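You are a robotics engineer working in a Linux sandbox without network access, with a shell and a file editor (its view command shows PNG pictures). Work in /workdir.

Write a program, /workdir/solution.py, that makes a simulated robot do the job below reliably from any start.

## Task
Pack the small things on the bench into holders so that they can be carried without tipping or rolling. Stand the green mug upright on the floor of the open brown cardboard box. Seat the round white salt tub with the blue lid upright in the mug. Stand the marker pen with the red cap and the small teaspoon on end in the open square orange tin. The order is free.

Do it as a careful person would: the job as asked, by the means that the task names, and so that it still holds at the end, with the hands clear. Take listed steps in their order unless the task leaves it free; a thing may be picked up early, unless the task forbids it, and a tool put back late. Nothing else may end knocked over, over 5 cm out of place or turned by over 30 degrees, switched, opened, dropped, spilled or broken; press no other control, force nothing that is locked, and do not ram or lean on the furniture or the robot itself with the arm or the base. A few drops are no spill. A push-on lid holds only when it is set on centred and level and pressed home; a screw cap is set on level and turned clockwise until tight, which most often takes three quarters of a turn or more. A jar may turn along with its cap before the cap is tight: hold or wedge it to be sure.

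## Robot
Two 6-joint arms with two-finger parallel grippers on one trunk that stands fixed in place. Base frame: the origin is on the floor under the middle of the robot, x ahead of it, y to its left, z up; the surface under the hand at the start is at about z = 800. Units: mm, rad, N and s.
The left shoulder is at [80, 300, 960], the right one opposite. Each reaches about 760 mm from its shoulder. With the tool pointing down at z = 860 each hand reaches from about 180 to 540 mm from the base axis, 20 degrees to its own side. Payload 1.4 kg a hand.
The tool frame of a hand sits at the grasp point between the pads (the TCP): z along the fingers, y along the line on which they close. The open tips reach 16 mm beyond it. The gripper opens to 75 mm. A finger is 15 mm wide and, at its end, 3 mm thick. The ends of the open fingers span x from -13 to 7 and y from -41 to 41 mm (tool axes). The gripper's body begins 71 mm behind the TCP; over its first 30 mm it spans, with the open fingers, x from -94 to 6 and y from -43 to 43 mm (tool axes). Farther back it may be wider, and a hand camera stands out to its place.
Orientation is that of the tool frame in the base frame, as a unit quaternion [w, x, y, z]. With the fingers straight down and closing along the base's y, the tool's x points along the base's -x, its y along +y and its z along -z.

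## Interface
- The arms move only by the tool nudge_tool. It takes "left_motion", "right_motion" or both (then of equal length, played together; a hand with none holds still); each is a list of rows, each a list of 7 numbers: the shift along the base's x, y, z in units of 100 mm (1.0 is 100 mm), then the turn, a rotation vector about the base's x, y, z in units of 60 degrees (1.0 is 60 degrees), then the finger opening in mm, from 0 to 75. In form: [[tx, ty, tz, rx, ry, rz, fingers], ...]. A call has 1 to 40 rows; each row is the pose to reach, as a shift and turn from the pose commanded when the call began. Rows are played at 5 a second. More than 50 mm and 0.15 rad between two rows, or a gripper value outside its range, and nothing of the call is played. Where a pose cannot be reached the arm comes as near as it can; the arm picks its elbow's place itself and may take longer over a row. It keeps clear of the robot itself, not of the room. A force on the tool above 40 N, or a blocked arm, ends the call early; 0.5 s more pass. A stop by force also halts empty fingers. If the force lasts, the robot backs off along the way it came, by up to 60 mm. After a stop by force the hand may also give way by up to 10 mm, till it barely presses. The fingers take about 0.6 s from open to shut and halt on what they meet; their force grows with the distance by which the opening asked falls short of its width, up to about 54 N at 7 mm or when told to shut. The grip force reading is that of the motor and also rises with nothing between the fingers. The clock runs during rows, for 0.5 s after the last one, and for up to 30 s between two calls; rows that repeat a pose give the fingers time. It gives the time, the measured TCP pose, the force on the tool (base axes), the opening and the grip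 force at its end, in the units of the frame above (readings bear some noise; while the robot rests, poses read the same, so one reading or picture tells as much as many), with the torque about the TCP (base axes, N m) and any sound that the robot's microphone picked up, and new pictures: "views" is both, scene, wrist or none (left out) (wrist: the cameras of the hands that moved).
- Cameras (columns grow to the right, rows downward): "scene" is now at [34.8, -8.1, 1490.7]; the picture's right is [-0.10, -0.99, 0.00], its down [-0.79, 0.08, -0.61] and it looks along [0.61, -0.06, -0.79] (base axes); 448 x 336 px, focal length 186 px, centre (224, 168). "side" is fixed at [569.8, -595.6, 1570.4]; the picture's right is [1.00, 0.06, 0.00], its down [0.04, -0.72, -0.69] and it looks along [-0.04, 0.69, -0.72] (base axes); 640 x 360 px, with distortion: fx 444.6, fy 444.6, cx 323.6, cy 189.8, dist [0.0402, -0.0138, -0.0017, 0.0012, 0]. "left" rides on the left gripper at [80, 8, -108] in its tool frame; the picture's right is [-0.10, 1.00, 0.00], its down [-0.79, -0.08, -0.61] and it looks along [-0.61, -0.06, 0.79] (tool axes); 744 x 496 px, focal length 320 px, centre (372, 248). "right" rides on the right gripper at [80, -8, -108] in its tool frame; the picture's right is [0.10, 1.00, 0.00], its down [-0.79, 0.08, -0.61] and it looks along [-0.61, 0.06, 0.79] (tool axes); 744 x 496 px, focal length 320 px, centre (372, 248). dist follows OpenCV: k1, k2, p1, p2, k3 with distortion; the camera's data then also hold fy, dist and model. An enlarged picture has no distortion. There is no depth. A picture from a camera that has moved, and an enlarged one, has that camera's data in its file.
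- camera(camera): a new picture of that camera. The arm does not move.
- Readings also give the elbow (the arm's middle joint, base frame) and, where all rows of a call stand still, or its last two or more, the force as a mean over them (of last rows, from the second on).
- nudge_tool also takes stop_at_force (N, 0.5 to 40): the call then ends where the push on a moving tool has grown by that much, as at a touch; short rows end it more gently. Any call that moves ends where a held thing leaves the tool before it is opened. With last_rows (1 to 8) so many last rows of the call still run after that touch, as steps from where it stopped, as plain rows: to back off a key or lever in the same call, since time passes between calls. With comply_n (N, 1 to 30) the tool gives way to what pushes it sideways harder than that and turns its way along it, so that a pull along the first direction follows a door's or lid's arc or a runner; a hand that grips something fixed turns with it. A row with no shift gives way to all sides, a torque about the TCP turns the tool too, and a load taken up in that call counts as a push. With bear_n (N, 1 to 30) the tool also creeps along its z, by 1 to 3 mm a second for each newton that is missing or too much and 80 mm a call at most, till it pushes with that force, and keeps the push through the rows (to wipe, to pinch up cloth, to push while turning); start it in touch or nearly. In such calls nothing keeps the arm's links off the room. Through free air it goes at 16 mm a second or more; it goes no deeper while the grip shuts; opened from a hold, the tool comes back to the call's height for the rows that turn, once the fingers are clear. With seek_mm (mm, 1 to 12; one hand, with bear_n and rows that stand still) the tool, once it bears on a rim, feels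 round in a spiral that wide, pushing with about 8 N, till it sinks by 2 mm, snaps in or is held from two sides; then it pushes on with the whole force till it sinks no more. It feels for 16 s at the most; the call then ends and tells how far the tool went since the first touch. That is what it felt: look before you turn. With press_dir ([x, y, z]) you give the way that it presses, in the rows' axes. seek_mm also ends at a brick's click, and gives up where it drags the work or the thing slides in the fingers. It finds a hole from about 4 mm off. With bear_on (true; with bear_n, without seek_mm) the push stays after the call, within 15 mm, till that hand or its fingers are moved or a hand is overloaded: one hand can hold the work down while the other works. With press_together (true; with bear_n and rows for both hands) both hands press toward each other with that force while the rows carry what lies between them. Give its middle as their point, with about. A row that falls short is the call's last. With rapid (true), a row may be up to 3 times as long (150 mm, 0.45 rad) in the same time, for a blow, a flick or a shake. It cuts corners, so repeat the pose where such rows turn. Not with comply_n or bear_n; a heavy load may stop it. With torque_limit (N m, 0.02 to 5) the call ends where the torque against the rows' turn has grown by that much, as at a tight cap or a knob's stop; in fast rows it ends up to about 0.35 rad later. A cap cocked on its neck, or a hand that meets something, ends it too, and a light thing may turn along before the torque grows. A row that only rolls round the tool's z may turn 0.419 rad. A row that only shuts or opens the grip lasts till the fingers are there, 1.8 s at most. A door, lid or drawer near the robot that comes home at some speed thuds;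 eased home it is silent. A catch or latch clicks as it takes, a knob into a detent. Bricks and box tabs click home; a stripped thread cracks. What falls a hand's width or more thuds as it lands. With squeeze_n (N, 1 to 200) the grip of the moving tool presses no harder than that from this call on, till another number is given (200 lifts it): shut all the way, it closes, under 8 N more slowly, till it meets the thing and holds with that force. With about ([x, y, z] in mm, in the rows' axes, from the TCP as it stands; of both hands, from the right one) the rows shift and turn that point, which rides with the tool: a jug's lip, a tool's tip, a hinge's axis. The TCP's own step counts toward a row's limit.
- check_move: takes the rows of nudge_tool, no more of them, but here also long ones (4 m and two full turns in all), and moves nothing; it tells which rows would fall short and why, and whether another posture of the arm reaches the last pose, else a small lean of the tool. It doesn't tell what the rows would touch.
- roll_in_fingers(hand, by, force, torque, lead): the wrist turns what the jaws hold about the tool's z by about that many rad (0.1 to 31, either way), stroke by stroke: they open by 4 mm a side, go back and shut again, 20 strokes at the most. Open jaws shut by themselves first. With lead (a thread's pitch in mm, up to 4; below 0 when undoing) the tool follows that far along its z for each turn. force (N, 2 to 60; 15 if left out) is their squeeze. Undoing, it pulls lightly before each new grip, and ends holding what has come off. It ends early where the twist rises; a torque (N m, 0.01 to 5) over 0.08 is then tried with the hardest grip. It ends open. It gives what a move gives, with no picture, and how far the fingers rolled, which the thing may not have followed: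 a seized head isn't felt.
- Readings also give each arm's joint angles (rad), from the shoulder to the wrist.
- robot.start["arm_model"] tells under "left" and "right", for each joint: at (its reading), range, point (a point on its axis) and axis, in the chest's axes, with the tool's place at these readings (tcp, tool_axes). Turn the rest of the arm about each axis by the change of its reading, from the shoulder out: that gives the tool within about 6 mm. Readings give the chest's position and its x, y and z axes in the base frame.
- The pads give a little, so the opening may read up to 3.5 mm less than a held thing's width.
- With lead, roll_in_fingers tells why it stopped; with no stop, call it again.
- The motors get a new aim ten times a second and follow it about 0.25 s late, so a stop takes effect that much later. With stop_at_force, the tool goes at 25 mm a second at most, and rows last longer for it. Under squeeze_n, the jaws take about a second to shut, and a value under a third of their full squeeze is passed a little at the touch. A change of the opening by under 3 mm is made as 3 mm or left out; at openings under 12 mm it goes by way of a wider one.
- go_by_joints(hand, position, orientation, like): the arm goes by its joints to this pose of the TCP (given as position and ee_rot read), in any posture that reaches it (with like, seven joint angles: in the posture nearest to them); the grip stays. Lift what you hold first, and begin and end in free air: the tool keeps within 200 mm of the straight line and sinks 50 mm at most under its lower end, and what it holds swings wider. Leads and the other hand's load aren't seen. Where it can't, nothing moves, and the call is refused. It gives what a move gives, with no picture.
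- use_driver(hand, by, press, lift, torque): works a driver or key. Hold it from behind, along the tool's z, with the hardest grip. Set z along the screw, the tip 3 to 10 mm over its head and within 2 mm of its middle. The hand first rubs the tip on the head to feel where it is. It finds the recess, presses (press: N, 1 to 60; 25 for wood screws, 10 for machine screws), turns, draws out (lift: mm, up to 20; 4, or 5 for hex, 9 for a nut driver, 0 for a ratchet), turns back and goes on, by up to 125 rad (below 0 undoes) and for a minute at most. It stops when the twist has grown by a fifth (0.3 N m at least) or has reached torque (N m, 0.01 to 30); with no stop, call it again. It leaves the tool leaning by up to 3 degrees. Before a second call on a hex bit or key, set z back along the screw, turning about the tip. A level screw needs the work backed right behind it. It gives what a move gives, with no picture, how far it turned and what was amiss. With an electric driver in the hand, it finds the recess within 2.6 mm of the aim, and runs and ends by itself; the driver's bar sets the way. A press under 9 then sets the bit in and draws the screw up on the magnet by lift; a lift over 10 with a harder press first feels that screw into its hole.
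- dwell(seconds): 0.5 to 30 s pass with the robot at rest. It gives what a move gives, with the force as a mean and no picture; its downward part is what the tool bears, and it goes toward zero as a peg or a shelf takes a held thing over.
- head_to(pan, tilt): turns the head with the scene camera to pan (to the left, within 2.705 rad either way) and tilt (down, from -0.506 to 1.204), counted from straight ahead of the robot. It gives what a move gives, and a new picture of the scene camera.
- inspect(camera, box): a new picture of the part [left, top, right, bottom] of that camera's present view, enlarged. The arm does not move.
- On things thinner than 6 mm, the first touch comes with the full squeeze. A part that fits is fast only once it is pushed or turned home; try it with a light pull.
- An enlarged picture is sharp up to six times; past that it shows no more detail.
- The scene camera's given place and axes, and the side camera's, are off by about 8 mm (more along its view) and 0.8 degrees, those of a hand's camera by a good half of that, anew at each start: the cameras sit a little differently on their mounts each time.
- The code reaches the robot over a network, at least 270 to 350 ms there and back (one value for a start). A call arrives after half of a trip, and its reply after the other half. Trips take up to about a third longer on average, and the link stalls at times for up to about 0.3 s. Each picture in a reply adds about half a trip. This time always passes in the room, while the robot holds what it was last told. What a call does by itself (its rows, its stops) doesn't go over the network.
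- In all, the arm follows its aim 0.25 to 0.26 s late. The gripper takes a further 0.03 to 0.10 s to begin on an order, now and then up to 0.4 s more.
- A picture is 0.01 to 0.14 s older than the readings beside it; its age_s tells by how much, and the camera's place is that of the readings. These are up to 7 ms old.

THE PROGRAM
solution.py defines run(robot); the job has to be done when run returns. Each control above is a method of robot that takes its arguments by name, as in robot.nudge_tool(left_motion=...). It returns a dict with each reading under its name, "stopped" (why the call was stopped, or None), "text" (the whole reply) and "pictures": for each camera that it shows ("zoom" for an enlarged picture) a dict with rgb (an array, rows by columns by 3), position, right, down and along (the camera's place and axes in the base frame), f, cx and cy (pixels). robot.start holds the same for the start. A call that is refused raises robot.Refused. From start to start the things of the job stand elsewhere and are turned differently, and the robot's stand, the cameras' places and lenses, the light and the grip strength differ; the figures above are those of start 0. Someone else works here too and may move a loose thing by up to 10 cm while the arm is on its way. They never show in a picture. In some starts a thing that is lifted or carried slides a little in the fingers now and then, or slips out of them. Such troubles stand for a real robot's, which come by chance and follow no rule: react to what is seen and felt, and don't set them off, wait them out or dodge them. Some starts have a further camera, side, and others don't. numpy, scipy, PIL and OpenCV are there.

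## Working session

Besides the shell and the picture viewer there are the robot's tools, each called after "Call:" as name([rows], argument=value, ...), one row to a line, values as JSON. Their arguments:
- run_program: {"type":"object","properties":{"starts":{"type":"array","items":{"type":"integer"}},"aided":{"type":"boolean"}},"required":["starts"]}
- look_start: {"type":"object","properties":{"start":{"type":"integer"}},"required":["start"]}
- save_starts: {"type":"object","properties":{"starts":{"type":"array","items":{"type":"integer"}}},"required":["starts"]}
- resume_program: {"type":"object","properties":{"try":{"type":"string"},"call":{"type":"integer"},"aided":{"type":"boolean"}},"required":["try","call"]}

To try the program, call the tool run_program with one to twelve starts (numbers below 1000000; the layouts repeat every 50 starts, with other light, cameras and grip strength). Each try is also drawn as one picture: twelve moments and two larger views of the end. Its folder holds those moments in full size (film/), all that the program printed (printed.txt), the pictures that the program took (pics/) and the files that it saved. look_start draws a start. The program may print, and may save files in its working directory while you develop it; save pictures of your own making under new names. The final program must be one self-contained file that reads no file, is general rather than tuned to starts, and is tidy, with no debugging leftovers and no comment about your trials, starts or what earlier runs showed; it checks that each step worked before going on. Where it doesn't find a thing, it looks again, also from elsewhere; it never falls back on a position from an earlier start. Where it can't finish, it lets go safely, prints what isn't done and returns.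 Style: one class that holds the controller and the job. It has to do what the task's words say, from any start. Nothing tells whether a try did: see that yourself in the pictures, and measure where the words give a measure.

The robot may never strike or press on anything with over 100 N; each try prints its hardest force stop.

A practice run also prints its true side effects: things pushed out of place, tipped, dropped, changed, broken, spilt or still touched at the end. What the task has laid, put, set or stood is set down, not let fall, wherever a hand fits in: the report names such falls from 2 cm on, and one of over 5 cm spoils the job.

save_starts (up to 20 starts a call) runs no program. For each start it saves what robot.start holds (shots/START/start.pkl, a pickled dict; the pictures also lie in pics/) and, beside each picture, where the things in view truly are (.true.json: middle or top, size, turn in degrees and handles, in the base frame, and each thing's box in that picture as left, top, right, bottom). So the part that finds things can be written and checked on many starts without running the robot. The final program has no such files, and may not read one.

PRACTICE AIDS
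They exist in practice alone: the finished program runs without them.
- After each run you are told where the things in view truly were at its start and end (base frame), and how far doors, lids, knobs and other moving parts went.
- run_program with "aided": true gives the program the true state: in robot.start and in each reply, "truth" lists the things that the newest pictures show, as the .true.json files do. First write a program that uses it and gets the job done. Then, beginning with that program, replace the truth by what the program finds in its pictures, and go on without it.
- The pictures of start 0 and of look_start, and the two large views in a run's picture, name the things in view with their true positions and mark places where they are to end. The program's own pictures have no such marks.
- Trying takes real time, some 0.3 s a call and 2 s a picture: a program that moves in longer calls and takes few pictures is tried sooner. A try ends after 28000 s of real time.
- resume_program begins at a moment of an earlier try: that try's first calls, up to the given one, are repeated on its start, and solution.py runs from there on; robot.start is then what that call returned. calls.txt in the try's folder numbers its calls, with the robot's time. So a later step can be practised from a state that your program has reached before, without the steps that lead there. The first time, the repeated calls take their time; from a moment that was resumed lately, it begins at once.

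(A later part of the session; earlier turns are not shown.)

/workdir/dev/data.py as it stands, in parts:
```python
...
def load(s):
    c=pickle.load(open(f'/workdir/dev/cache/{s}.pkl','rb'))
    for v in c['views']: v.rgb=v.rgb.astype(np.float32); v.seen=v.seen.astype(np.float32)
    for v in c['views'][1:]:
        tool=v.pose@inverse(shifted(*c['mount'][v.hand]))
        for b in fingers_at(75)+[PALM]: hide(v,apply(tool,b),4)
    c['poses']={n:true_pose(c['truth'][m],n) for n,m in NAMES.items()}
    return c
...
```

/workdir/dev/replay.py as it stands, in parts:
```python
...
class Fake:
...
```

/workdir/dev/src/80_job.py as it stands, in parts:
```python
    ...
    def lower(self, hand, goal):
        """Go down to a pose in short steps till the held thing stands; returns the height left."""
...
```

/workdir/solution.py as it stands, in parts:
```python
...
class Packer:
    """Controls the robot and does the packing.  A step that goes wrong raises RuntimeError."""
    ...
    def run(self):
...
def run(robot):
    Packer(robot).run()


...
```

```bash
cd /workdir/dev && cat src/60_base.py src/70_plan.py src/50_choices.py
```

```text
# ----------------------------------------------------------------------------------- the job

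WORK_AREA = grid([215, 900], [-580, 520], [BENCH, BENCH + 90])
FOCAL_LENGTHS = {"scene": (1050, 1050), "left": (560, 1300), "right": (560, 1300)}
OTHER = {"left": "right", "right": "left"}
SLENDER = ("pen", "spoon")
LOOK_BACK = 65.0
MOST_TRIES = 8
MOST = np.repeat([8.0, 0.05], 3)


class Packer:
    """Controls the robot and does the packing.  A step that goes wrong raises RuntimeError."""

    def __init__(self, robot):
        self.robot, self.state = robot, robot.start
        pictures = robot.start["pictures"]
        self.cameras = {name: make_view(name, pictures[name]) for name in FOCAL_LENGTHS}
        self.hands = {hand: Bunch(opening=WIDE_OPEN, load=0.0, held=None, grip=None, sightings=[],
                                  mount=inverse(self.reading(hand)) @ self.cameras[hand].pose,
                                  mount_error=np.zeros(3), model=None) for hand in SIDE}
        self.overview = self.bench_map = None
        self.poses = {}
        self.random = np.random.default_rng(0)

    # ---- readings

    def call(self, control, **arguments):
        reply = getattr(self.robot, control)(**arguments)
        if "left_position" in reply:
            self.state = reply
        return reply

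    def reading(self, hand):
        w, x, y, z = self.state[hand + "_ee_rot"]
        return frame(self.state[hand + "_position"], Rotation.from_quat([x, y, z, w]).as_matrix())

    def error(self, hand, readings):
        """The learnt step from tool poses as read to where they truly are."""
        model = self.hands[hand].model
        if model is None:
            return np.zeros(readings.shape[:-2] + (6,))
        terms, angles = error_terms(hand, readings, self.hands[hand].load)
        return terms @ model.faults + likeness(angles, model.angles) @ model.rest

    def as_true(self, hand, readings):
        return nudged(readings, self.error(hand, readings))

    def as_read(self, hand, poses, rounds=4):
        readings = poses
        for _ in range(rounds):
            readings = nudged(poses, -self.error(hand, readings))
        return readings

    def tool(self, hand):
        return self.as_true(hand, self.reading(hand))

    def others(self, name):
        return {other: pose for other, pose in self.poses.items() if other != name}

    # ---- moves

    def nudge(self, hand, steps, **options):
        rows = np.asarray(steps) / np.repeat([100, np.pi / 3], 3)
        rows = [row + [float(self.hands[hand].opening)] for row in rows.tolist()]
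        stopped = self.call("nudge_tool", **{hand + "_motion": rows}, **options)["stopped"]
        if stopped:
            raise RuntimeError(f"the {hand} arm was stopped ({stopped})")

    def set_fingers(self, hand, opening, **options):
        self.hands[hand].opening = opening
        self.nudge(hand, np.zeros((5, 6)), **options)

    def brace(self, hand, readings):
        state = self.hands[hand]
        if not state.held:
            return np.zeros(6)
        centre = apply(inverse(state.grip), bulk_of(state.held).mean(0, keepdims=True))
        return bracing(hand, readings, state.load, centre)

    def unlock_elbow(self, hand):
        """An elbow that has gone past straight folds back only by way of a stretch and a nod."""
        arm = solve_arm(hand, self.reading(hand))
        out, nod = unit(arm.points[3] - arm.points[1]), 0.14 * arm.axes[3]
        swept = np.cross(nod, place_of(self.reading(hand)) - arm.points[3])
        self.nudge(hand, [np.append(8 * out, 0 * nod)])
        self.nudge(hand, [np.append(swept - 3 * out, nod)])

    def follow(self, hand, path, pace):
        """Run along a dense path of true poses at about pace mm a row, easing in and out."""
        path = within_reach(hand, self.as_read(hand, path))
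        path = nudged(path, self.brace(hand, path))
        steps = step_to(path[1:], path[:-1])
        rows = np.maximum(norm(steps[:, :3]), 300 * norm(steps[:, 3:])) / pace
        rows = np.append(0, np.cumsum(rows + 1e-6))
        count = int(np.ceil(rows[-1])) + 2
        speeds = np.minimum(np.minimum(np.arange(count), np.arange(count)[::-1]) + 1, 3)
        at = np.interp(np.cumsum(speeds) / speeds.sum() * rows[-1], rows, np.arange(len(rows)))
        index = np.minimum(at.astype(int), len(steps) - 1)
        poses = np.concatenate([path[:1], nudged(path[index], steps[index] * (at - index)[:, None])])
        for first in range(0, count, 22):
            self.nudge(hand, step_to(poses[first + 1:first + 23], poses[first]))
            if self.state[hand + "_joint angles"][3] < FOREARM_BEND - 0.05:
                self.unlock_elbow(hand)
                raise RuntimeError(f"the {hand} arm was overstretched")

    def shortfall(self, hand, goal):
        return step_to(within_reach(hand, self.as_read(hand, goal)), self.reading(hand))

    def settle(self, hand, goal, tolerance=1.5):
        """Make up for what the soft joints leave undone."""
        for _ in range(5):
            step = self.shortfall(hand, goal)
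            size = max(norm(step[:3]), 80 * norm(step[3:]))
            if size < tolerance:
                break
            self.nudge(hand, [step * min(0.85, 10 / size)])

    def slide(self, hand, goal, pace=14):
        self.follow(hand, line(self.tool(hand), goal), pace)

    def travel(self, hand, goal):
        """Go to a pose by evenly turning joints, with the arm raised as far as the way needs."""
        state = self.hands[hand]
        ends = solve_arm(hand, np.array([self.reading(hand), self.as_read(hand, goal)])).angles
        routes = []
        for raised in grid(*[[0, 0.08, 0.18, 0.3, 0.5]] * 2):
            stops = np.insert(ends, 1, ends - along(np.eye(6)[1], raised), axis=0)
            angles = np.concatenate([np.linspace(*stops[i:i + 2], n) for i, n in enumerate((8, 50, 8))])
            path = self.as_true(hand, pose_of_joints(hand, angles))
            room = clearance(hand, path, state.opening, self.poses)
            if state.held:
                load = apply(path @ inverse(state.grip), bulk_of(state.held))
                gaps = np.minimum(distance_to_things(self.poses, load), load[..., 2] - BENCH)
                room = np.minimum(room, gaps.min(1))
            moved = norm(np.diff(angles, axis=0))
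            if room.min() > min(room[0], room[-1], 15) - 7:
                routes.append((moved @ (1 + (np.maximum(35 - room[1:], 0) / 8) ** 2), path))
        if not routes:
            raise RuntimeError(f"the {hand} arm has no clear way")
        self.follow(hand, min(routes, key=lambda route: route[0])[1], 26 if state.held else 38)

    def park(self, hand):
        """Wait at the side, with the hand camera looking over the bench."""
        side = SIDE[hand]
        goal = tool_pose([295, 370 * side, 1060], -42 * DEG * side, 55 * DEG)
        if norm(place_of(goal - self.tool(hand))) > 30:
            self.travel(hand, goal)

    # ---- pictures

    def place(self, view):
        """Give a picture its true pose, and mask the robot in it."""
        view.wood = self.cameras[view.camera].wood
        tools = dict(view.tools)
        if view.camera in SIDE:
            state = self.hands[view.camera]
            tools[view.camera] = self.as_true(view.camera, view.reading)
            view.pose = tools[view.camera] @ shifted(state.mount, state.mount_error)
        else:
            view.pose = self.cameras["scene"].pose
        for hand, tool in tools.items():
            for body in (PALM, *fingers_at(self.state[hand + "_width"])):
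                hide(view, apply(tool, body), 5)
            if hand != view.camera:
                for ends, radius in zip(limbs_of(hand, tool), LIMB_RADII):
                    hide(view, np.concatenate(ends[:, None] + BALL * (radius + 6)), 3)
        return view

    def snap(self, camera, **zoom):
        reply = self.call("inspect" if zoom else "camera", camera=camera, **zoom)
        view = make_view(camera, reply["pictures"]["zoom" if zoom else camera])
        view.tools = {hand: self.tool(hand) for hand in SIDE}
        if camera in SIDE:
            view.reading = view.pose @ inverse(self.hands[camera].mount)
        return view

    def close_view(self, camera, points):
        """An enlarged picture, stitched from as many tiles as it takes to show the points."""
        wide = self.cameras[camera]
        if camera in SIDE:
            wide.pose = self.tool(camera) @ self.hands[camera].mount
        whole = np.array(wide.seen.shape[::-1])
        pixels = np.clip(project(wide, points), 0, whole - 1)
        filling = 0.7 * wide.f * np.min(whole / (np.ptp(pixels, axis=0) + 1))
        scale = min(np.clip(filling, *FOCAL_LENGTHS[camera]) / wide.f, 6.0)
        tile = whole / scale
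        counts = 1 + np.maximum(np.ceil((np.ptp(pixels, axis=0) / tile - 0.9) / 0.96), 0)
        size = tile * (1 + 0.96 * (counts - 1))
        corner = (pixels.min(0) + pixels.max(0) - size) / 2
        centre, canvas = (wide.centre - corner) * scale, tuple((size * scale).astype(int))
        total = 0
        for index in grid(np.arange(counts[0]), np.arange(counts[1])):
            low = np.clip(corner + 0.5 + 0.96 * tile * index, 0, whole - tile)
            view = self.snap(camera, box=np.append(low, low + tile).tolist())
            ratio = wide.f * scale / view.f
            warp = np.column_stack([np.eye(2) * ratio, centre - ratio * view.centre])
            total = total + cv2.warpAffine(np.dstack([view.rgb, view.seen]), warp, canvas)
        view.rgb = total[..., :3] / np.maximum(total[..., 3:], 1e-3)
        view.seen, view.f, view.centre = np.float32(total[..., 3] > 0.5), wide.f * scale, centre
        view.doubt = 3.0 if camera in SIDE else 0.7
        return self.place(view)

    # ---- calibration

    def anchor(self, view, reach=16):
        """Fix a hand picture's pose by the wood grain and learn from it, where that works."""
        match = register(view, self.bench_map, reach)
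        if match is None:
            return False
        state = self.hands[view.camera]
        pixels, points = (part[::len(part) // 100 + 1] for part in match)
        terms, angles = error_terms(view.camera, view.reading, state.load)
        state.sightings.append(Bunch(
            f=view.f, centre=view.centre, reading=view.reading, pixels=pixels, terms=terms,
            lines=apply(inverse(self.overview.pose), points), angles=angles,
            mount=shifted(state.mount, state.mount_error), error=self.error(view.camera, view.reading)))
        self.adjust([view.camera], np.zeros(6))
        self.place(view)
        return True

    def adjust(self, hands, head_spread):
        """Find the poses of the hands and the head camera that best explain all grain matches."""
        def covariance(group):
            terms = np.concatenate([one.terms for one in group])
            angles = np.array([one.angles for one in group])
            shared = likeness(angles, angles) + 0.06 * np.eye(len(angles))
            return terms @ terms.T + np.kron(shared, np.diag(UNEXPLAINED))

        def misfit(one, step):
            points = meet_level(nudged(self.overview.pose, head_step + step[:6]), one.lines)
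            eye = nudged(one.reading, one.error + step[6:]) @ one.mount
            return (project(one, points, eye) - one.pixels).ravel() / 0.6

        groups = [self.hands[hand].sightings for hand in hands]
        sightings, head_step = sum(groups, []), np.zeros(6)
        priors = [np.linalg.inv(covariance(group)) for group in groups]
        prior = block_diag(np.diag((head_spread + 1e-6) ** -2), *priors)
        for _ in range(4):
            normal = prior.copy()
            pull = -prior @ np.concatenate([head_step] + [one.error for one in sightings])
            for number, one in enumerate(sightings, 1):
                value, slopes = slopes_of(partial(misfit, one), np.tile(np.repeat([1e-2, 1e-5], 3), 2))
                index = np.r_[:6, 6 * number:6 * number + 6]
                normal[np.ix_(index, index)] += slopes.T @ slopes
                pull[index] -= slopes.T @ value
            steps = np.linalg.solve(normal, pull).reshape(-1, 6)
            head_step = head_step + steps[0]
            for one, step in zip(sightings, steps[1:]):
                one.error = one.error + step
        self.cameras["scene"].pose = self.overview.pose = nudged(self.overview.pose, head_step)
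        for hand, group, weight in zip(hands, groups, priors):
            weights = weight @ np.concatenate([one.error for one in group])
            self.hands[hand].model = Bunch(
                faults=np.concatenate([one.terms for one in group]).T @ weights,
                angles=np.array([one.angles for one in group]),
                rest=weights.reshape(-1, 6) * UNEXPLAINED)

    def find_mount_error(self, hand, views):
        """How far the camera sits from its nominal place, judged by where the fingertips show."""
        mount, view = self.hands[hand].mount, views[0]
        grey = np.percentile([one.rgb.mean(-1) for one in views], 75, axis=0).astype(np.float32)
        tips = [find_fingertip(grey, guess) for guess in project(view, FINGERTIPS, mount)]
        lines = unit(sight_lines(view, tips) @ mount[:3, :3].T)
        across = np.eye(3) - lines[:, :, None] * lines[:, None, :]
        eye = np.linalg.solve(across.sum(0), np.einsum("nij,nj->i", across, FINGERTIPS))
        return eye - place_of(mount)

    def calibrate_hand(self, hand):
        side, state, views = SIDE[hand], self.hands[hand], []
        for x, y, z, yaw, lean in ((400, 240, 180, -10, 5), (420, 170, 185, 30, 25),
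                                   (630, 150, 215, -10, 55), (530, 70, 185, -25, 34),
                                   (340, 0, 185, -95, 15), (300, 300, 215, -45, 22)):
            self.travel(hand, tool_pose([x, side * y, BENCH + z], side * yaw * DEG, lean * DEG))
            views.append(self.snap(hand))
        self.park(hand)
        state.mount_error = self.find_mount_error(hand, views)
        self.cameras[hand].wood = wood_shade(views)
        for _ in range(2):
            views = [view for view in views
                     if not self.anchor(self.place(view), 40 if state.model else 75)]
        print(hand, 'mount', state.mount_error, 'unmatched', [place_of(v.reading) for v in views])  #DBG
        if len(state.sightings) < 2:
            raise RuntimeError(f"the {hand} camera does not recognise the bench")
        print('park anchor',  #DBG
        self.anchor(self.close_view(hand, grid([400, 620], [0, 200 * side], [BENCH])), 40)
        )  #DBG

    def calibrate(self):
        for hand in SIDE:
            self.slide(hand, shifted(self.tool(hand), 95 * UP), 30)
            self.park(hand)
        head = make_view("scene", self.call("head_to", pan=0.0, tilt=0.95)["pictures"]["scene"])
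        head.wood, self.cameras["scene"] = wood_shade([head]), head
        self.overview = self.close_view("scene", WORK_AREA)
        self.locate(("box", "tub", "mug"), [self.overview])
        heights = [fit([self.overview], name, pose, self.others(name), spread=(30, 30, 30, 0, 0, 0.5),
                       reach=12).pose[2, 3] - pose[2, 3] for name, pose in self.poses.items()]
        print('heights', np.array(heights))  #DBG
        if heights:
            head.pose = self.overview.pose = shifted(head.pose, -np.median(heights) * UP)
        self.poses, self.bench_map = {}, grain(self.overview, map_points())[0]
        for hand in SIDE:
            self.calibrate_hand(hand)
        self.adjust(list(SIDE), np.array([7, 7, 2 if heights else 9] + [0.6 * DEG] * 3))
        self.bench_map = grain(self.overview, map_points())[0]
        self.locate(THINGS, [self.overview])

    # ---- planning

    def handling_costs(self, hand, name, poses, grasps, least_slack=3):
        """How awkward each grasp is for taking or leaving a thing at each pose; inf if it can't."""
        obstacles = self.others(name)
        rise = rise_from(name, poses[0], obstacles) * UP
        costs = np.full((len(poses), len(grasps)), np.inf)
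        pairs = self.random.permutation(costs.size)[:60000]
        tools = poses[pairs // len(grasps)] @ grasps[pairs % len(grasps)]
        for shift, most in ((0 * rise, None), (rise, 4000)):
            near = np.flatnonzero(solve_arm(hand, shifted(tools, shift)).slack > -22)[:most]
            if not len(near):
                return costs
            pairs, tools = pairs[near], tools[near]
        stages = np.array([tools, backed_off(tools, LOOK_BACK), shifted(tools, rise)])
        arm = solve_arm(hand, self.as_read(hand, stages, rounds=1))
        slack = arm.slack.min(0)
        room = clearance(hand, stages[:2], JOBS[name].opening, obstacles).min(0)
        cost = ((np.maximum(30 - slack, 0) / 8) ** 2 + (np.maximum(18 - room, 0) / 6) ** 2
                + arm.angles[0, :, 4:] ** 2 @ [2, 0.4])
        costs.flat[pairs] = np.where((slack > least_slack) & (room > 1), cost, np.inf)
        return costs

    def seats(self, name):
        """The poses in which a thing counts as packed, and a cost for crowding its neighbours."""
        base = self.poses[JOBS[name].holder]
        seats = frame(place_of(base)) @ turn(UP, bearing(axis_of(base, 0))) @ JOBS[name].seats
        way_down = apply(seats, bulk_of(name)) + along(UP, [[[0]], [[35]], [[70]]])
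        room = distance_to_things(self.others(name), way_down).min(axis=(0, 2))
        return seats, (np.maximum(12 - room, 0) / 5) ** 2

    def free_spots(self, name):
        """Poses on bare bench within easy reach, where a thing can be left for a better grasp."""
        spots = grid(np.arange(300, 620, 35), np.arange(-385, 386, 35), [BENCH])
        around = project(self.overview, spots[:, None] + drum((30, 0), (60, 0), (85, 0)))
        bare = sample(colour_map(self.overview, "wood card"), around).mean(1)
        room = distance_to_things(self.others(name), spots + 10 * UP)
        costs = 40 * (1 - bare) + (np.maximum(110 - room, 0) / 12) ** 2
        poses = frame(spots[costs < 8])[:, None] @ turn(UP, np.arange(0, 360, 15) * DEG)
        return np.concatenate(poses), np.repeat(costs[costs < 8], poses.shape[1])

    def best_move(self, name, goals, goal_costs):
        """The cheapest hand and grasp to bring a thing to one of the goals."""
        grasps, grasp_costs = JOBS[name].grasps
        moves = []
        for hand in SIDE:
            take = grasp_costs + self.handling_costs(hand, name, self.poses[name][None], grasps)[0]
            order = np.argsort(take)[:max(np.isfinite(take).sum(), 1)]
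            leave = self.handling_costs(hand, name, goals, grasps[order]) + goal_costs[:, None]
            total = take[order] + leave.min(0)
            moves.append(Bunch(hand=hand, grasp=grasps[order[total.argmin()]], cost=total.min(),
                               spots=None))
        return min(moves, key=lambda move: move.cost)

    def plan(self, name):
        """A move straight into the holder, or else to a spot from which that is easy."""
        seats, seat_costs = self.seats(name)
        direct = self.best_move(name, seats, seat_costs)
        if direct.cost < 12:
            return direct
        grasps, grasp_costs = JOBS[name].grasps
        spots, spot_costs = self.free_spots(name)
        onward = 40 + norm(place_of(spots) - [400, 0, BENCH]) / 30
        for hand in SIDE:
            leave = self.handling_costs(hand, name, seats, grasps) + seat_costs[:, None]
            finish = grasp_costs + leave.min(0)
            order = np.argsort(finish)[:40]
            take = self.handling_costs(hand, name, spots, grasps[order])
            onward = np.minimum(onward, np.min(take + finish[order], axis=1))
        relay = self.best_move(name, spots, spot_costs + onward + 5)
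        relay.spots = spots, spot_costs + onward
        return direct if direct.cost <= relay.cost else relay

    def plan_tow(self):
        """The hand, grasp and pull that bring the mug nearer."""
        pose, (grasps, grasp_costs), options = self.poses["mug"], towing_grasps(), []
        for hand in SIDE:
            swerve, length = grid(np.r_[-45:46:15] * DEG, [45, 65, 85, 105]).T
            pulls = length[:, None] * heading(bearing(arm_base(hand) - place_of(pose)) + swerve)
            ends = shifted(pose, pulls)
            room = distance_to_things(self.others("mug"), apply(ends, bulk_of("mug"))).min(1)
            costs = (grasp_costs + self.handling_costs(hand, "mug", pose[None], grasps, least_slack=-6)
                     + self.handling_costs(hand, "mug", ends, grasps)
                     + (np.maximum(25 - room, 0) - length * np.cos(swerve) / 10)[:, None])
            end, grasp = np.unravel_index(costs.argmin(), costs.shape)
            options.append((costs.min(), hand, grasps[grasp], pulls[end]))
        cost, *choice = min(options, key=lambda option: option[0])
        if cost == np.inf:
            raise RuntimeError("no hand can get at the mug")
        return choice

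# ------------------------------------------------------------------------- grasps and places

BOX_FLOOR, MUG_FLOOR, TIN_FLOOR = 4.0, 7.0, 6.0


def by_fingertip(point, yaw, lean):
    """A tool with the lower corners of its fingertips either side of a point."""
    return tool_pose(point, yaw, lean) @ frame(-FINGER[0])


def wall_pinches(at, side, lean, depth, beyond):
    """Fingers along the mug's wall, their tips this far under the rim and beyond the angle at."""
    point = ((37 - beyond ** 2 / 140)[:, None] * heading(at) + beyond[:, None] * heading(at + side)
             + along(UP, 95 - depth))
    return by_fingertip(point, at + side, lean)


def mug_grasps():
    """Pinches of the wall; the flatter the fingers lie, the less deep they can reach in."""
    at, side, lean = (grid(np.r_[45:316:10], [-90, 90], [-20, 0, 15, 28, 40, 50, 58, 66]) * DEG).T
    depth = 42 / np.maximum(np.tan(lean), 1.75)
    return wall_pinches(at, side, lean, depth, depth * np.tan(lean) / 2), 2 * lean ** 8


def towing_grasps():
    """Fingertip pinches of the mug's rim or handle, which reach farther but are too slight to carry."""
    at, side, lean, beyond = (grid(np.r_[40:321:5], [-90, 90], [62, 67, 72, 76, 80], [3, 7, 12])
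                              * [DEG, DEG, DEG, 1]).T
    depth = (beyond + 14) / np.tan(lean)
    skew, slant = (grid(np.r_[-45:46:5], [55, 62, 69]) * DEG).T
    handle = by_fingertip([69, 0, 60] - 12 * heading(skew), np.pi + skew, slant)
    return (np.concatenate([wall_pinches(at, side, lean, depth, beyond), handle]),
            np.concatenate([25 / depth + 15 / beyond, 8 * skew ** 2]))


def tub_grasps():
    yaw, lean = (grid(np.arange(0, 360, 10), [-20, 0, 15, 28, 38, 46, 54, 62, 70]) * DEG).T
    return tool_pose(108 * UP, yaw, lean), lean ** 2


def flat_grasps(places, costs, gap):
    """Pinches across a lying thing at these places, with the fingertips gap above the bench."""
    index, yaw, lean = grid(range(len(places)), [0, np.pi], np.arange(-35, 61, 7) * DEG).T
    tools = tool_pose(along(AHEAD, np.take(places, index.astype(int))), yaw, lean)
    tips = apply(tools, FINGER[[0, 2]])
    shift = (place_of(tools) - tips.mean(1)) * AHEAD / 2 + along(UP, gap - tips[..., 2].min(1))
    return shifted(tools, shift), np.take(costs, index.astype(int)) + 2 * lean ** 2


def mug_seats():
    x, y, yaw = grid([-27, -14, 0, 14, 27], [-37, -18, 0, 18, 37], np.arange(0, 360, 15) * DEG).T
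    seats = frame(np.column_stack([x, y, BOX_FLOOR + 0 * x])) @ turn(UP, yaw)
    return seats[np.all(abs(apply(seats, MUG_HANDLE)[..., :2]) < [63, 73], axis=(1, 2))]


def tub_seats():
    return frame(MUG_FLOOR * UP) @ turn(UP, np.arange(0, 360, 5) * DEG)


def tin_seats(ends):
    """A long thing on either end in the tin, with its foot and its top somewhere on a diagonal."""
    corner, roll, low, high = grid(np.r_[45:360:90] * DEG, np.r_[:360:15] * DEG,
                                   [-14, 0, 12, 21], [0, 12, 22]).T
    feet = along(AHEAD, low) + TIN_FLOOR * UP
    upright = turn(UP, corner) @ frame(feet) @ turn(LEFT, (high - low) / 110) @ turn(UP, roll)
    return np.concatenate([upright[high >= low] @ turn(LEFT, -np.arctan2(*(top - foot)[::2])) @ frame(-foot)
                           for foot, top in (ends, ends[::-1])])


PEN_ENDS = np.array([[-67.5, 0, 9], [67.5, 0, 9]])
SPOON_ENDS = np.array([[-70.0, 0, 3], [70.0, 0, 11]])

JOBS = {
    "mug": Bunch(holder="box", grasps=mug_grasps(), seats=mug_seats(),
                 opening=32, squeeze=200, weight=4.4),
    "tub": Bunch(holder="mug", grasps=tub_grasps(), seats=tub_seats(),
                 opening=WIDE_OPEN, squeeze=30, weight=3.0),
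    "pen": Bunch(holder="tin", grasps=flat_grasps([-56, 0, 56], [1, 0, 1], 1.5),
                 seats=tin_seats(PEN_ENDS), opening=36, squeeze=30, weight=0.2),
    "spoon": Bunch(holder="tin", grasps=flat_grasps([-58, -20, 52], [1, 0, 2], 0.0),
                   seats=tin_seats(SPOON_ENDS), opening=44, squeeze=40, weight=0.2),
}


def rise_from(name, pose, obstacles):
    """How far a thing must go straight up to be well clear of what stands close around it."""
    points = apply(pose, bulk_of(name))
    tops = [corners_of(other, place)[:, 2].max() for other, place in obstacles.items()
            if norm(place_of(pose - place)[:2]) < THINGS[other].solids[0].half[0]]
    return max(max(tops + [BENCH + 17]) + 18 - points[:, 2].min(), 0)


def rests_of(name):
    """The ways in which a thing can rest on the bench."""
    lying = turn(LEFT, np.pi / 2)
    extra = {"tub": [frame(29 * UP) @ lying],
             "mug": [frame(39 * UP) @ lying @ turn(UP, roll * DEG) for roll in (-63, 63)],
             "spoon": [frame(10 * UP) @ turn(LEFT, -3 * DEG) @ turn(AHEAD, np.pi)]}
    return [shifted(rest, BENCH * UP) for rest in [frame(), *extra.get(name, [])]]
```

```bash
cd /workdir/dev && cat wrap.py show.sh sum.py; ls ../runs/023_start20; tail -5 ../runs/023_start20/printed.txt; tail -5 ../runs/023_start20/calls.txt
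```

```text
# DEV WRAPPER
import pickle as _pk, sys as _sys, time as _time, traceback as _tb
_run = globals().get("run")
class _Proxy:
    def __init__(s, robot):
        s._r = robot; s.start = robot.start; s.Refused = robot.Refused; s.log = [('start', {}, s._pack(robot.start))]
    def _pack(s, o):
        o = dict(o)
        if o.get('pictures'):
            o['pictures'] = {c: dict(p, rgb=cv2.imencode('.png', np.asarray(p['rgb'], np.uint8))[1]) for c, p in o['pictures'].items()}
        return o
    def __getattr__(s, n):
        def f(**k):
            try: o = getattr(s._r, n)(**k)
            except s.Refused as e:
                s.log.append((n, k, str(e))); raise
            s.log.append((n, k, s._pack(o)))
            if o.get('stopped') or 'out of reach' in o['text']: print('!!', len(s.log) - 1, o.get('stopped'), [l[:160] for l in o['text'].split('\n') if 'out of reach' in l])
            return o
        return f
def run(robot):
    np.set_printoptions(precision=1, suppress=True, linewidth=200)
    p = _Proxy(robot); so = _sys.stdout; _sys.stdout = out = open('out.txt', 'w'); t = _time.process_time()
    try: _run(p)
    except Exception: _tb.print_exc(file=out); print('CRASH', _tb.format_exc()[-90:], file=so)
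    finally:
        print('cpu', _time.process_time() - t); _sys.stdout = so; out.close(); _pk.dump(p.log, open('log.pkl', 'wb'))
def _angles(p):
    c=axis_of(p,1);return '%.0f/%.0f/%.0f'%(wrap(bearing(c)-np.pi/2)/DEG,np.arctan2(-p[2,0],-p[2,2])/DEG,np.arcsin(c[2])/DEG)
def _dump(self, views, tag, poses=None):
    for v in views:
        im = np.ascontiguousarray((v.rgb * (0.6 + 0.4 * v.seen[..., None]) + 40 * (1 - v.seen[..., None]))[..., ::-1]).astype(np.uint8)
        for n, p in (poses or self.poses).items():
            for _, pts, _ in outline(v, n, p):
                for q in project(v, pts):
                    if abs(q).max() < 5000: cv2.circle(im, (int(round(q[0])), int(round(q[1]))), 1 if tag == 'survey' else 0, (0, 255, 255), -1)
        cv2.imwrite(f'v{len(self.robot.log):04d}_{tag}_{v.camera}.jpg', im)
Packer.dump = _dump
#!/bin/sh
cat /workdir/runs/$1/out.txt | grep -v '^ *[~F]' | sed 's/array//g; s/np.float[0-9]*//g; s/[()]//g; s/  */ /g; s/\[ /[/g; s/None \[.*/FAR/' | cut -c1-170
import sys,glob,re
for d in sorted(glob.glob(f'/workdir/runs/{sys.argv[1]}_*'),key=lambda x:int(x.split('start')[1])):
    o=[];far=0
    try: lines=open(d+'/out.txt').read().split('\n')
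    except Exception: print(d,'no out');continue
    for l in lines:
        l=l.strip()
        if l.startswith('!!') and ' None [' in l: far+=1;continue
        if l.startswith(('MOVE','TOW')): l=re.sub(r'\[.*?\]','',l).replace('MOVE ','').replace('left','L').replace('right','R').replace('call ','@');l=re.sub(' +',' ',l).replace('/-0 ',' ').replace('/0 @',' @')
        elif l.startswith(('!!','Trouble','Trying','Giving','Not done','All is','change')) or 'Error' in l: l=l[:100]
        else: continue
        if far: o.append(f'FAR{far}');far=0
        o.append(l)
    s=' | '.join(o)
    print(d.split('start')[1]+':',s if len(s)<1300 else s[:900]+' ..... '+s[-300:])
calls.txt
film
film.png
out.txt
pics
printed.txt
solution.py
v0068_survey_left.jpg
v0068_survey_right.jpg
v0068_survey_scene.jpg
v0070_take_right.jpg
v0076_take_right.jpg
v0083_take_right.jpg
v0089_take_right.jpg
v0093_tow_right.jpg
v0112_take_right.jpg
v0118_take_right.jpg
v0124_take_right.jpg
v0128_take_right.jpg
v0133_held_right.jpg
v0141_held_left.jpg
v0141_held_right.jpg
v0141_held_scene.jpg
v0163_take_left.jpg
v0168_take_left.jpg
v0175_take_left.jpg
v0181_take_left.jpg
v0188_held_left.jpg
v0211_survey_left.jpg
v0211_survey_right.jpg
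v0211_survey_scene.jpg
v0213_take_left.jpg
v0219_take_left.jpg
v0223_take_left.jpg
v0226_take_left.jpg
v0231_held_left.jpg
v0241_held_left.jpg
v0241_held_right.jpg
v0241_held_scene.jpg
v0265_take_right.jpg
v0270_take_right.jpg
v0275_take_right.jpg
272 372.5 s nudge_tool
273 373.6 s nudge_tool
274 373.9 s camera
275 375.3 s nudge_tool
276 376.3 s nudge_tool
```

```bash
cd /workdir/runs; for d in 023_*; do echo $d $(stat -c %y $d/calls.txt | cut -c12-19) $(ls -t --full-time $d/*.jpg | tail -1 | awk '{print $7}' | cut -c1-8) $(ls -t --full-time $d/*.jpg | head -1 | awk '{print $7}' | cut -c1-8) $(tail -1 $d/calls.txt) $(grep cpu $d/out.txt) $(du -m $d/log.pkl 2>/dev/null| cut -f1); done; cat 023_start20/printed.txt | head; free -m; cd ../dev; ./show.sh 023_start20 | grep -v locate | tail -70
```

```text
023_start10 00:00:00 04:29:10 04:38:11 319 415.6 s inspect cpu 53.085444327 44
023_start11 00:00:00 04:29:40 04:47:18 624 808.5 s inspect cpu 148.37740484 111
023_start12 00:00:00 04:29:56 04:38:12 391 495.2 s inspect cpu 69.58919174200001 68
023_start13 00:00:00 04:29:15 04:40:34 393 523.6 s nudge_tool cpu 60.947955891 61
023_start14 00:00:00 04:29:07 04:38:18 327 419.1 s inspect cpu 51.287149189999994 44
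023_start15 00:00:00 04:29:47 04:40:51 497 619.1 s inspect cpu 81.573738934 75
023_start16 00:00:00 04:29:57 04:41:37 413 531.0 s dwell cpu 60.89885279000001 65
023_start20 00:00:00 04:29:21 04:36:06 276 376.3 s nudge_tool
023_start8 00:00:00 04:29:49 04:42:50 477 629.2 s inspect cpu 77.86168014799999 75
023_start9 00:00:00 04:29:45 04:39:30 339 440.4 s inspect cpu 62.38856365 54
               total        used        free      shared  buff/cache   available
Mem:            3984         355        3175          13         684        3628
Swap:              0           0           0
heights [3. 6.9 10.9]
left mount [-3.5 -3.6 1.6] unmatched []
park anchor True
right mount [3.7 2.1 -3.6] unmatched []
park anchor True
TOW right [-35.7 4.2 98.2] -4/72/0 [-104.9 -5. -0. ] call 68
 take look [-2.5 2.2 0.9 0. 0. 0.1] 0.62 0.92 0.65
 take look [1.3 -3.1 0.8 0. 0. -0.4] 0.95 0.89 0.71
 take look [1. -0. -0. 0. 0. 0.4] 0.93 0.9 0.76
 take look [0.4 0. 0. 0. 0. 0. ] 0.95 0.91 0.77
 grip 5.4 58.7 [-2.3, -0.6, 2.3] [-0. 1. -0.5]
 lower [5.7 4.8 -1.5 1.1 -1.7 0.3] 5.0 1.2 [1.3, 0.4, 1.0]
 lower [1.4 1.7 0.2 0.3 0.1 0. ] 5.0 1.6 [-1.6, -1.1, 0.6]
 lower [0.5 0.8 0.4 0.1 0.5 0.2] 5.0 0.2 [-3.8, -1.5, 2.5]
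 lower [-0.4 -0.2 0.7 -0.1 0.8 0. ] 5.0 0.3 [-4.1, -2.9, 3.3]
 unloaded [640.2 -122.5 899.8]
 opened [640.8 -124.1 900.1]
MOVE mug right 12.3 relay [25.7 25.4 86.6] 53/50/0 call 110
 take look [-1.1 -0.6 0.5 0. 0. 0.4] 0.91 0.99 0.72
 take look [-0.4 -0.3 0.3 0. 0. 0.1] 0.69 0.99 0.76
 take look [0.7 0.1 -0.4 0. 0. -0. ] 0.73 0.93 0.78
 take look [-0.1 0.2 1.1 0. 0. 0.1] 0.97 0.97 0.78
 grip 6.8 58.6 [-3.3, -1.0, 0.5] [-2.2 0.4 -1.4]
 in hand [-0.6 0.3 1.5 -2.8 -0.9 -3.5] 0.78 0.81 [0.63] 6.8
 put cost 6.336685366397261
 in hand [-2.5 -1.8 2.1 -3.6 -0.8 -2.8] 0.98 0.96 [0.31, 0.78, 0.67] 6.8
 lower [-0.6 -0.6 -25.2 0.3 0.2 -2.3] 11.0 11.3 [-0.1, 0.0, 0.1]
 lower [-0.4 0.3 -14.8 0.5 0.3 -0.9] 11.0 10.3 [0.3, 0.2, 0.6]
 lower [0.1 0.1 -7.8 0.2 -0. 0.1] 7.4 6.9 [1.5, -0.8, -0.9]
 lower [-0.3 -0.6 -3.2 0.1 -0.1 0. ] 5.0 4.5 [0.8, 0.0, -0.2]
 lower [0. -0.4 0.9 0. 0.2 0. ] 5.0 4.0 [0.3, 0.2, -0.4]
 lower [-2.2 -1.2 1. -0.6 0.9 0.1] 5.0 0.1 [0.6, -0.1, 1.6]
 lower [-2.1 -2.1 1.3 -0.7 1. 0. ] 5.0 0.3 [0.5, -0.4, 3.7]
 unloaded [455.7 -38.6 885.5]
 opened [455.8 -39.2 880.6]
MOVE mug left 6.4 [-35.1 6.1 85.4] -38/58/0 call 161
 take look [-1.5 0. 0.5 0. 0. -1.1] 0.83 0.97 0.55
 take look [-0.6 0.5 -0.2 0. 0. 0.1] 0.77 0.86 0.67
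 take look [1.4 1.3 0.6 0. 0. 2.7] 0.96 0.92 0.59
 take look [-1.9 -2.4 -0.1 0. 0. 1.7] 0.92 0.89 0.62
 grip 8.8 58.7 [-2.7, 1.4, 1.8] [-2.4 0.3 -2.3]
 in hand [-4.7 -0.4 2.9 5. -2.2 1.9] 0.82 0.78 [0.69] 8.8
 put cost 5.116925310616157
!! 188 stopped in row 8 left hand: the held thing left the tool; the commanded pose is now the measured one []
Trouble: the left arm was stopped stopped in row 8 left hand: the held thing left the tool; the commanded pose is now the measured one.
MOVE pen left 8.9 relay [-5. 0. 18.1] 10/42/0 call 211
 take look [-0.6 0. 0.2 0. 0. 0.2] 1.0 0.99 0.93
 take look [-0.4 -0.1 -0.1 0. 0. 0.1] 0.98 0.97 1.0
 take look [-0.9 -0.5 0.2 0. 0. -0.2] 0.86 0.91 1.0
 take look [-0.8 -0.2 0.2 0. 0. -0.3] 0.71 0.92 0.98
 grip 15.6 29.0 [-2.3, 0.7, 1.5] [0.4 -1. 0.9]
 in hand [-0.1 0.4 0.2 0.2 -0.1 0.4] 0.89 0.9 [0.39] 15.6
 put cost 2.2312682667165937
 in hand [-1.3 0.6 1.6 -0.5 -0. -0.3] 0.96 0.89 [0.13, 0.85, 0.38] 15.6
 lower [-2.2 2.3 -26.9 0.1 0.4 -0.2] 11.0 4.9 [2.8, -3.6, 1.2]
 lower [-0.1 0.1 -14.9 -0. 0.4 -0.2] 11.0 12.0 [0.5, -1.1, 0.4]
 lower [0.4 -0.1 -7.5 -0.3 -0. 0. ] 7.4 7.5 [0.2, 0.5, 1.0]
 lower [-0.3 0.4 -3.3 -0.2 0.1 -0. ] 5.0 4.2 [-0.5, -0.1, 1.6]
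 lower [-0.8 1.7 -0.3 0.3 0.2 0.2] 5.0 3.0 [-0.3, -0.9, 2.7]
 lower [-1.5 3.5 -0.6 0.8 0.6 0.2] 5.0 -0.4 [3.3, -3.8, 3.2]
 lower [-2.5 3.6 0.7 1.1 0.8 0.1] 5.0 1.3 [0.7, 0.3, 3.8]
 lower [-2.4 3.7 0.7 1. 0.8 0. ] 5.0 -0.0 [4.3, -4.6, 4.1]
 lower [-3.9 3.5 1.3 1.1 0.7 -0. ] 5.0 0.6 [-5.9, 7.0, 3.9]
 unloaded [438.2 -173.5 816.5]
 opened [437.1 -173.4 815.2]
MOVE
```

```bash
cd /workdir/dev && python3 sum.py 023; cat replay.py
```

```text
8: FAR1 | mug L 0.1 -17/40 @58 | tub L 6.9 14/62 @118 | pen L 5.7 -175/-28 @171 | Trouble: the pen is not where it was. | pen L 5.2 7/14 @207 | spoon R 11.0 -115/-21 @266 | Trouble: no hand can get at the spoon. | spoon R 9.6 -85/-7 @370 | Trouble: the spoon is not where it was. | spoon R 9.2 -84/-7 @388 | Trouble: the spoon is not where it was. | spoon R 9.3 -85/-7 @406 | Trouble: the spoon is not where it was. | spoon R 9.4 -83/-7 @424 | Trouble: the spoon is not where it was. | spoon R 9.3 -83/-7 @442 | Trouble: the spoon is not where it was. | spoon R 9.2 -84/-7 @460 | Trouble: the spoon is not where it was. | Not done: the spoon is not in the tin.
9: mug L 0.0 -43/28 @57 | Trouble: the mug is not where it was. | mug L 0.0 -41/28 @89 | tub L 7.1 -22/54 @144 | pen L 2.0 -60/0 @195 | spoon R 10.4 -83/-7 @258 | All is packed.
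10: mug L 0.9 -21/50 @58 | tub L 6.4 3/62 @121 | pen L 2.4 -147/-14 @175 | spoon R 10.8 -23/7 @237 | All is packed.
11: mug L 0.8 -16/50 @58 | tub L 5.7 3/70 @114 | pen L 2.2 -104/-7 @167 | Trouble: the pen is not where it was. | pen L 2.8 76/-14 @206 | spoon R 11.9 -109/-14 @290 | spoon R 9.3 -84/-7 @366 | Trouble: the spoon is not where it was. | FAR1 | spoon R 9.5 -84/0 @403 | Trouble: the spoon is not where it was. | spoon R 9.6 -84/0 @440 | Trouble: the spoon is not where it was. | spoon R 9.5 -84/0 @477 | Trouble: the spoon is not where it was. | spoon R 10.5 -84/0 @514 | Trouble: the spoon is not where it was. | spoon R 9.7 -84/-7 @551 | Trouble: the spoon is not where it was. | FAR1 | spoon R 9.5 -84/0 @588 | Trouble: the spoon is not where it was. | Not done: the spoon is not in the tin.
12: mug L 0.1 -32/40 @58 | Trouble: the mug is not where it was. | mug L 0.1 -10/28 @91 | tub L 6.8 -45/62 @145 | pen R 2.0 115/-14 @202 | spoon R 11.6 relay -1/7 @264 | Trouble: no hand can get at the spoon. | Trouble: no hand can get at the spoon. | Trouble: no hand can get at the spoon. | Trouble: no hand can get at the spoon. | Trouble: no hand can get at the spoon. | Trouble: no hand can get at the spoon. | Trouble: no hand can get at the spoon. | Not done: the spoon is not in the tin.
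13: mug R 11.1 relay 29/58 @57 | mug L 1.0 7/50 @114 | Trouble: the mug is not where it was. | mug L 1.0 -9/50 @147 | tub L 5.7 -28/70 @198 | pen R 3.5 47/0 @252 | spoon R 7.0 -138/-28 @326 | !! 347 stopped in row 11 (right hand): the held thing left the tool; the commanded pose is now the m | Trouble: the right arm was stopped (stopped in row 11 (right hand): the held thing left the tool; th | spoon R 13.3 relay -9/14 @370 | Trouble: the spoon does not show in the hand. | !! 393 stopped in row 6 (right hand): the held thing left the tool; the commanded pose is now the me | Giving up: the right arm was stopped (stopped in row 6 (right hand): the held thing left the tool; t | Not done: the spoon is not in the tin.
14: mug R 6.4 14/66 @59 | tub R 5.7 64/70 @121 | pen L 2.3 -143/-7 @177 | FAR9 | spoon R 11.7 -105/-21 @248 | FAR1 | All is packed.
15: mug L 0.8 -30/50 @58 | tub L 5.9 -6/70 @118 | pen L 2.1 11/-7 @180 | !! 210 stopped in row 4 (left hand): the held thing left the tool; the commanded pose is now the mea | Trouble: the left arm was stopped (stopped in row 4 (left hand): the held thing left the tool; the c | pen L 2.3 10/0 @234 | spoon R 8.2 54/0 @298 | !! 317 stopped in row 1 (right hand): the held thing left the tool; the commanded pose is now the me | Trouble: the right arm was stopped (stopped in row 1 (right hand): the held thing left the tool; the | spoon R 8.2 54/0 @341 | Trouble: no hand can get at the spoon. | Trouble: no hand can get at the spoon. | Trouble: no hand can get at the spoon. | Trouble: no hand can get at the spoon. | Trouble: no hand can get at the spoon. | Trouble: no hand can get at the spoon. | Not done: the spoon is not in the tin.
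16: mug L 2.8 -39/58 @57 | tub L 6.7 -33/62 @120 | pen L 10.2 -35/28 @177 | spoon R 16.0 relay 41/0 @238 | Trouble: the spoon is not where it was. | spoon R 14.3 relay 39/14 @272 | spoon R 9.1 121/-7 @330 | spoon L 7.1 94/-14 @409 | Trouble: the spoon is not where it was. | Giving up: the left arm has no clear way. | Not done: the spoon is not in the tin.
20: TOW R -4/72 @68 | mug R 12.3 relay 53/50 @110 | mug L 6.4 -38/58 @161 | !! 188 stopped in row 8 (left hand): the held thing left the tool; the commanded pose is now the mea | Trouble: the left arm was stopped (stopped in row 8 (left hand): the held thing left the tool; the c | pen L 8.9 relay 10/42 @211 | MOVE
import pickle,cv2,numpy as np
def unpack(o):
    o=dict(o)
    if o.get('pictures'):o['pictures']={c:dict(p,rgb=cv2.imdecode(p['rgb'],1) if p['rgb'].ndim<3 else p['rgb']) for c,p in o['pictures'].items()}
    return o
class End(BaseException):pass
class Fake:
    class Refused(Exception):pass
    def __init__(s,d,upto=10**9):
        s.log=pickle.load(open(d+'/log.pkl','rb'));s.start=unpack(s.log[0][2]);s.i=0;s.upto=upto
    def __getattr__(s,n):
        def f(**k):
            s.i+=1
            if s.i>=min(len(s.log),s.upto) or s.log[s.i][0]!=n:raise End(f'{s.i} {n}')
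            if isinstance(s.log[s.i][2],str):raise s.Refused(s.log[s.i][2])
            return unpack(s.log[s.i][2])
        return f
```

View /workdir/runs/023_start20/v0211_survey_scene.jpg

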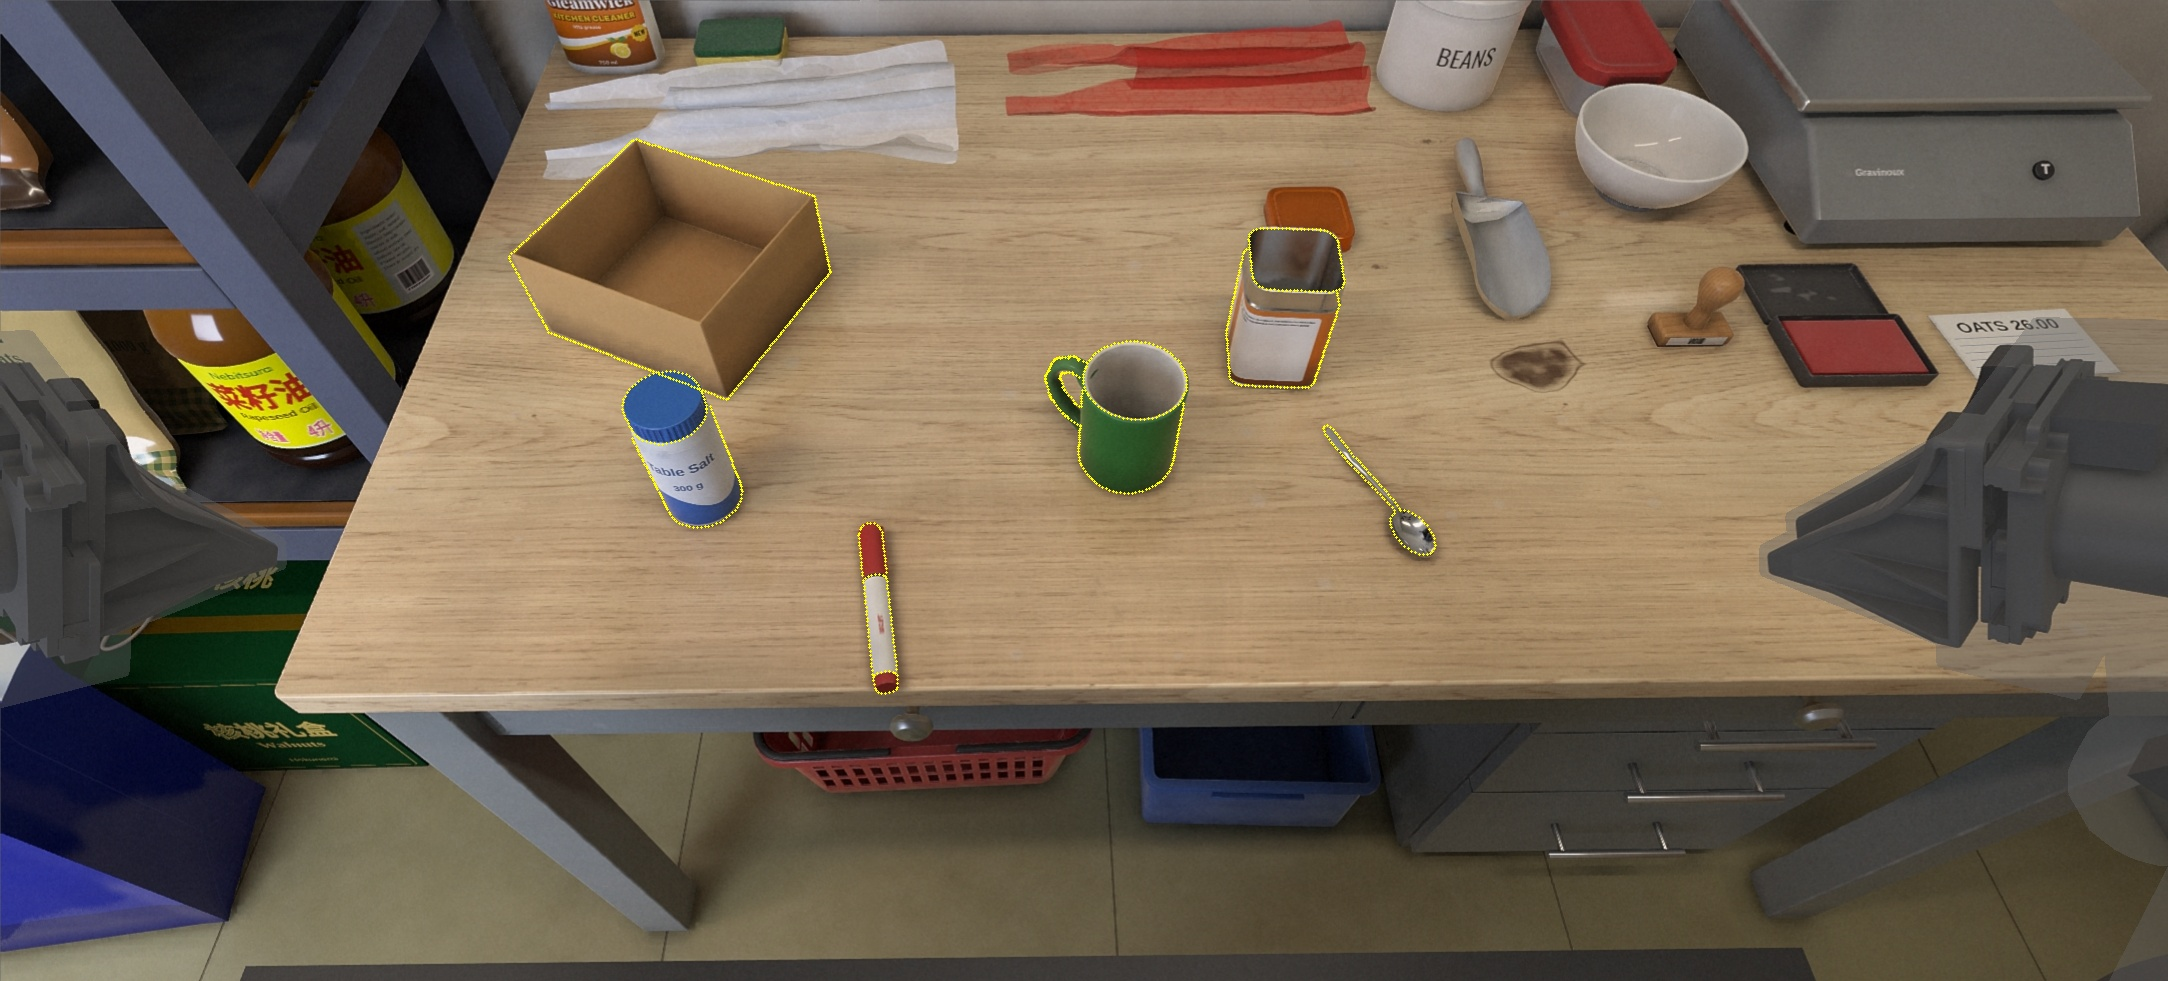

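```bash
cd /workdir/dev && cat > mem.py <<'E'
import sys,resource,importlib.util,time
from replay import *
d=sys.argv[1]
spec=importlib.util.spec_from_file_location('s',d+'/solution.py');S=importlib.util.module_from_spec(spec);spec.loader.exec_module(S)
r=Fake(d); S.Packer.dump=lambda *a,**k:None
peak=lambda:resource.getrusage(resource.RUSAGE_SELF).ru_maxrss//1024
print('base',peak())
import io,contextlib
so=sys.stdout
def wrapm(o,n):
    f=getattr(o,n)
    def g(*a,**k):
        p=peak(); 
        try: return f(*a,**k)
        finally:
            if peak()>p+5: print(n,p,'->',peak(),file=so)
    setattr(o,n,g)
for n in 'close_view anchor locate handling_costs travel free_spots seats'.split(): wrapm(S.Packer,n)
for n in 'search fit grain register clearance'.split(): wrapm(S,n)
with contextlib.redirect_stdout(io.StringIO()):
    try: S.Packer(r).run()
    except End as e: print(e,file=so)
print('end',peak())
E
python3 mem.py ../runs/023_start10
```

```text
base 130
close_view 151 -> 217
search 217 -> 347
locate 217 -> 347
grain 347 -> 366
grain 366 -> 375
register 366 -> 375
anchor 366 -> 375
grain 375 -> 384
register 375 -> 384
anchor 375 -> 384
fit 384 -> 392
fit 395 -> 404
locate 384 -> 404
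fit 404 -> 502
locate 404 -> 504
end 504
```

```bash
cd /workdir/dev && cat > slips.py <<'E'
import glob,pickle,sys,numpy as np,re
for d in sorted(glob.glob('/workdir/runs/*')):
    if len(sys.argv)>1 and d.split('/')[-1][:3]<sys.argv[1]: continue
    try: t=open(d+'/out.txt').read()
    except Exception: continue
    if 'left the tool' not in t: continue
    try: log=pickle.load(open(d+'/log.pkl','rb'))
    except Exception: continue
    moves=[(int(m.group(3)),m.group(1),m.group(2)) for m in re.finditer(r'(MOVE \w+|TOW) (left|right).*call (\d+)',t)]
    for i,(n,k,o) in enumerate(log):
        if isinstance(o,dict) and o.get('stopped') and 'left the tool' in o['stopped']:
            h='left' if '(left' in o['stopped'] else 'right'
            j=max(j for j in range(i) if 'squeeze_n' in log[j][1])
            p0=np.array(log[j][2][h+'_position']);p=np.array(o[h+'_position'])
            m=[m for m in moves if m[0]<=i]
            print(d[-12:],i,m[-1][1] if m else '',(p-p0).round(),'dt',round(o['time_s']-log[j][2]['time_s'],1),'w',log[j][2][h+'_width'],o[h+'_width'],o['stopped'][:20],[l for l in o['text'].split('\n') if 'sound' in l.lower() or 'thud' in l])
E
python3 slips.py
```

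```text
s/012_start2 364 MOVE spoon [53. 47. 96.] dt 8.4 w 27.4 0.0 stopped in row 7 (ri []
s/012_start4 74 MOVE mug [15.  6. 47.] dt 2.8 w 10.4 0.0 stopped in row 1 (ri []
/020_start31 39  [ 3.  1. -1.] dt 21.4 w 51.1 54.3 stopped in row 5 (ri []Traceback (most recent call last):
  File "/workdir/dev/slips.py", line 13, in <module>
    j=max(j for j in range(i) if 'squeeze_n' in log[j][1])
ValueError: max() iterable argument is empty
```

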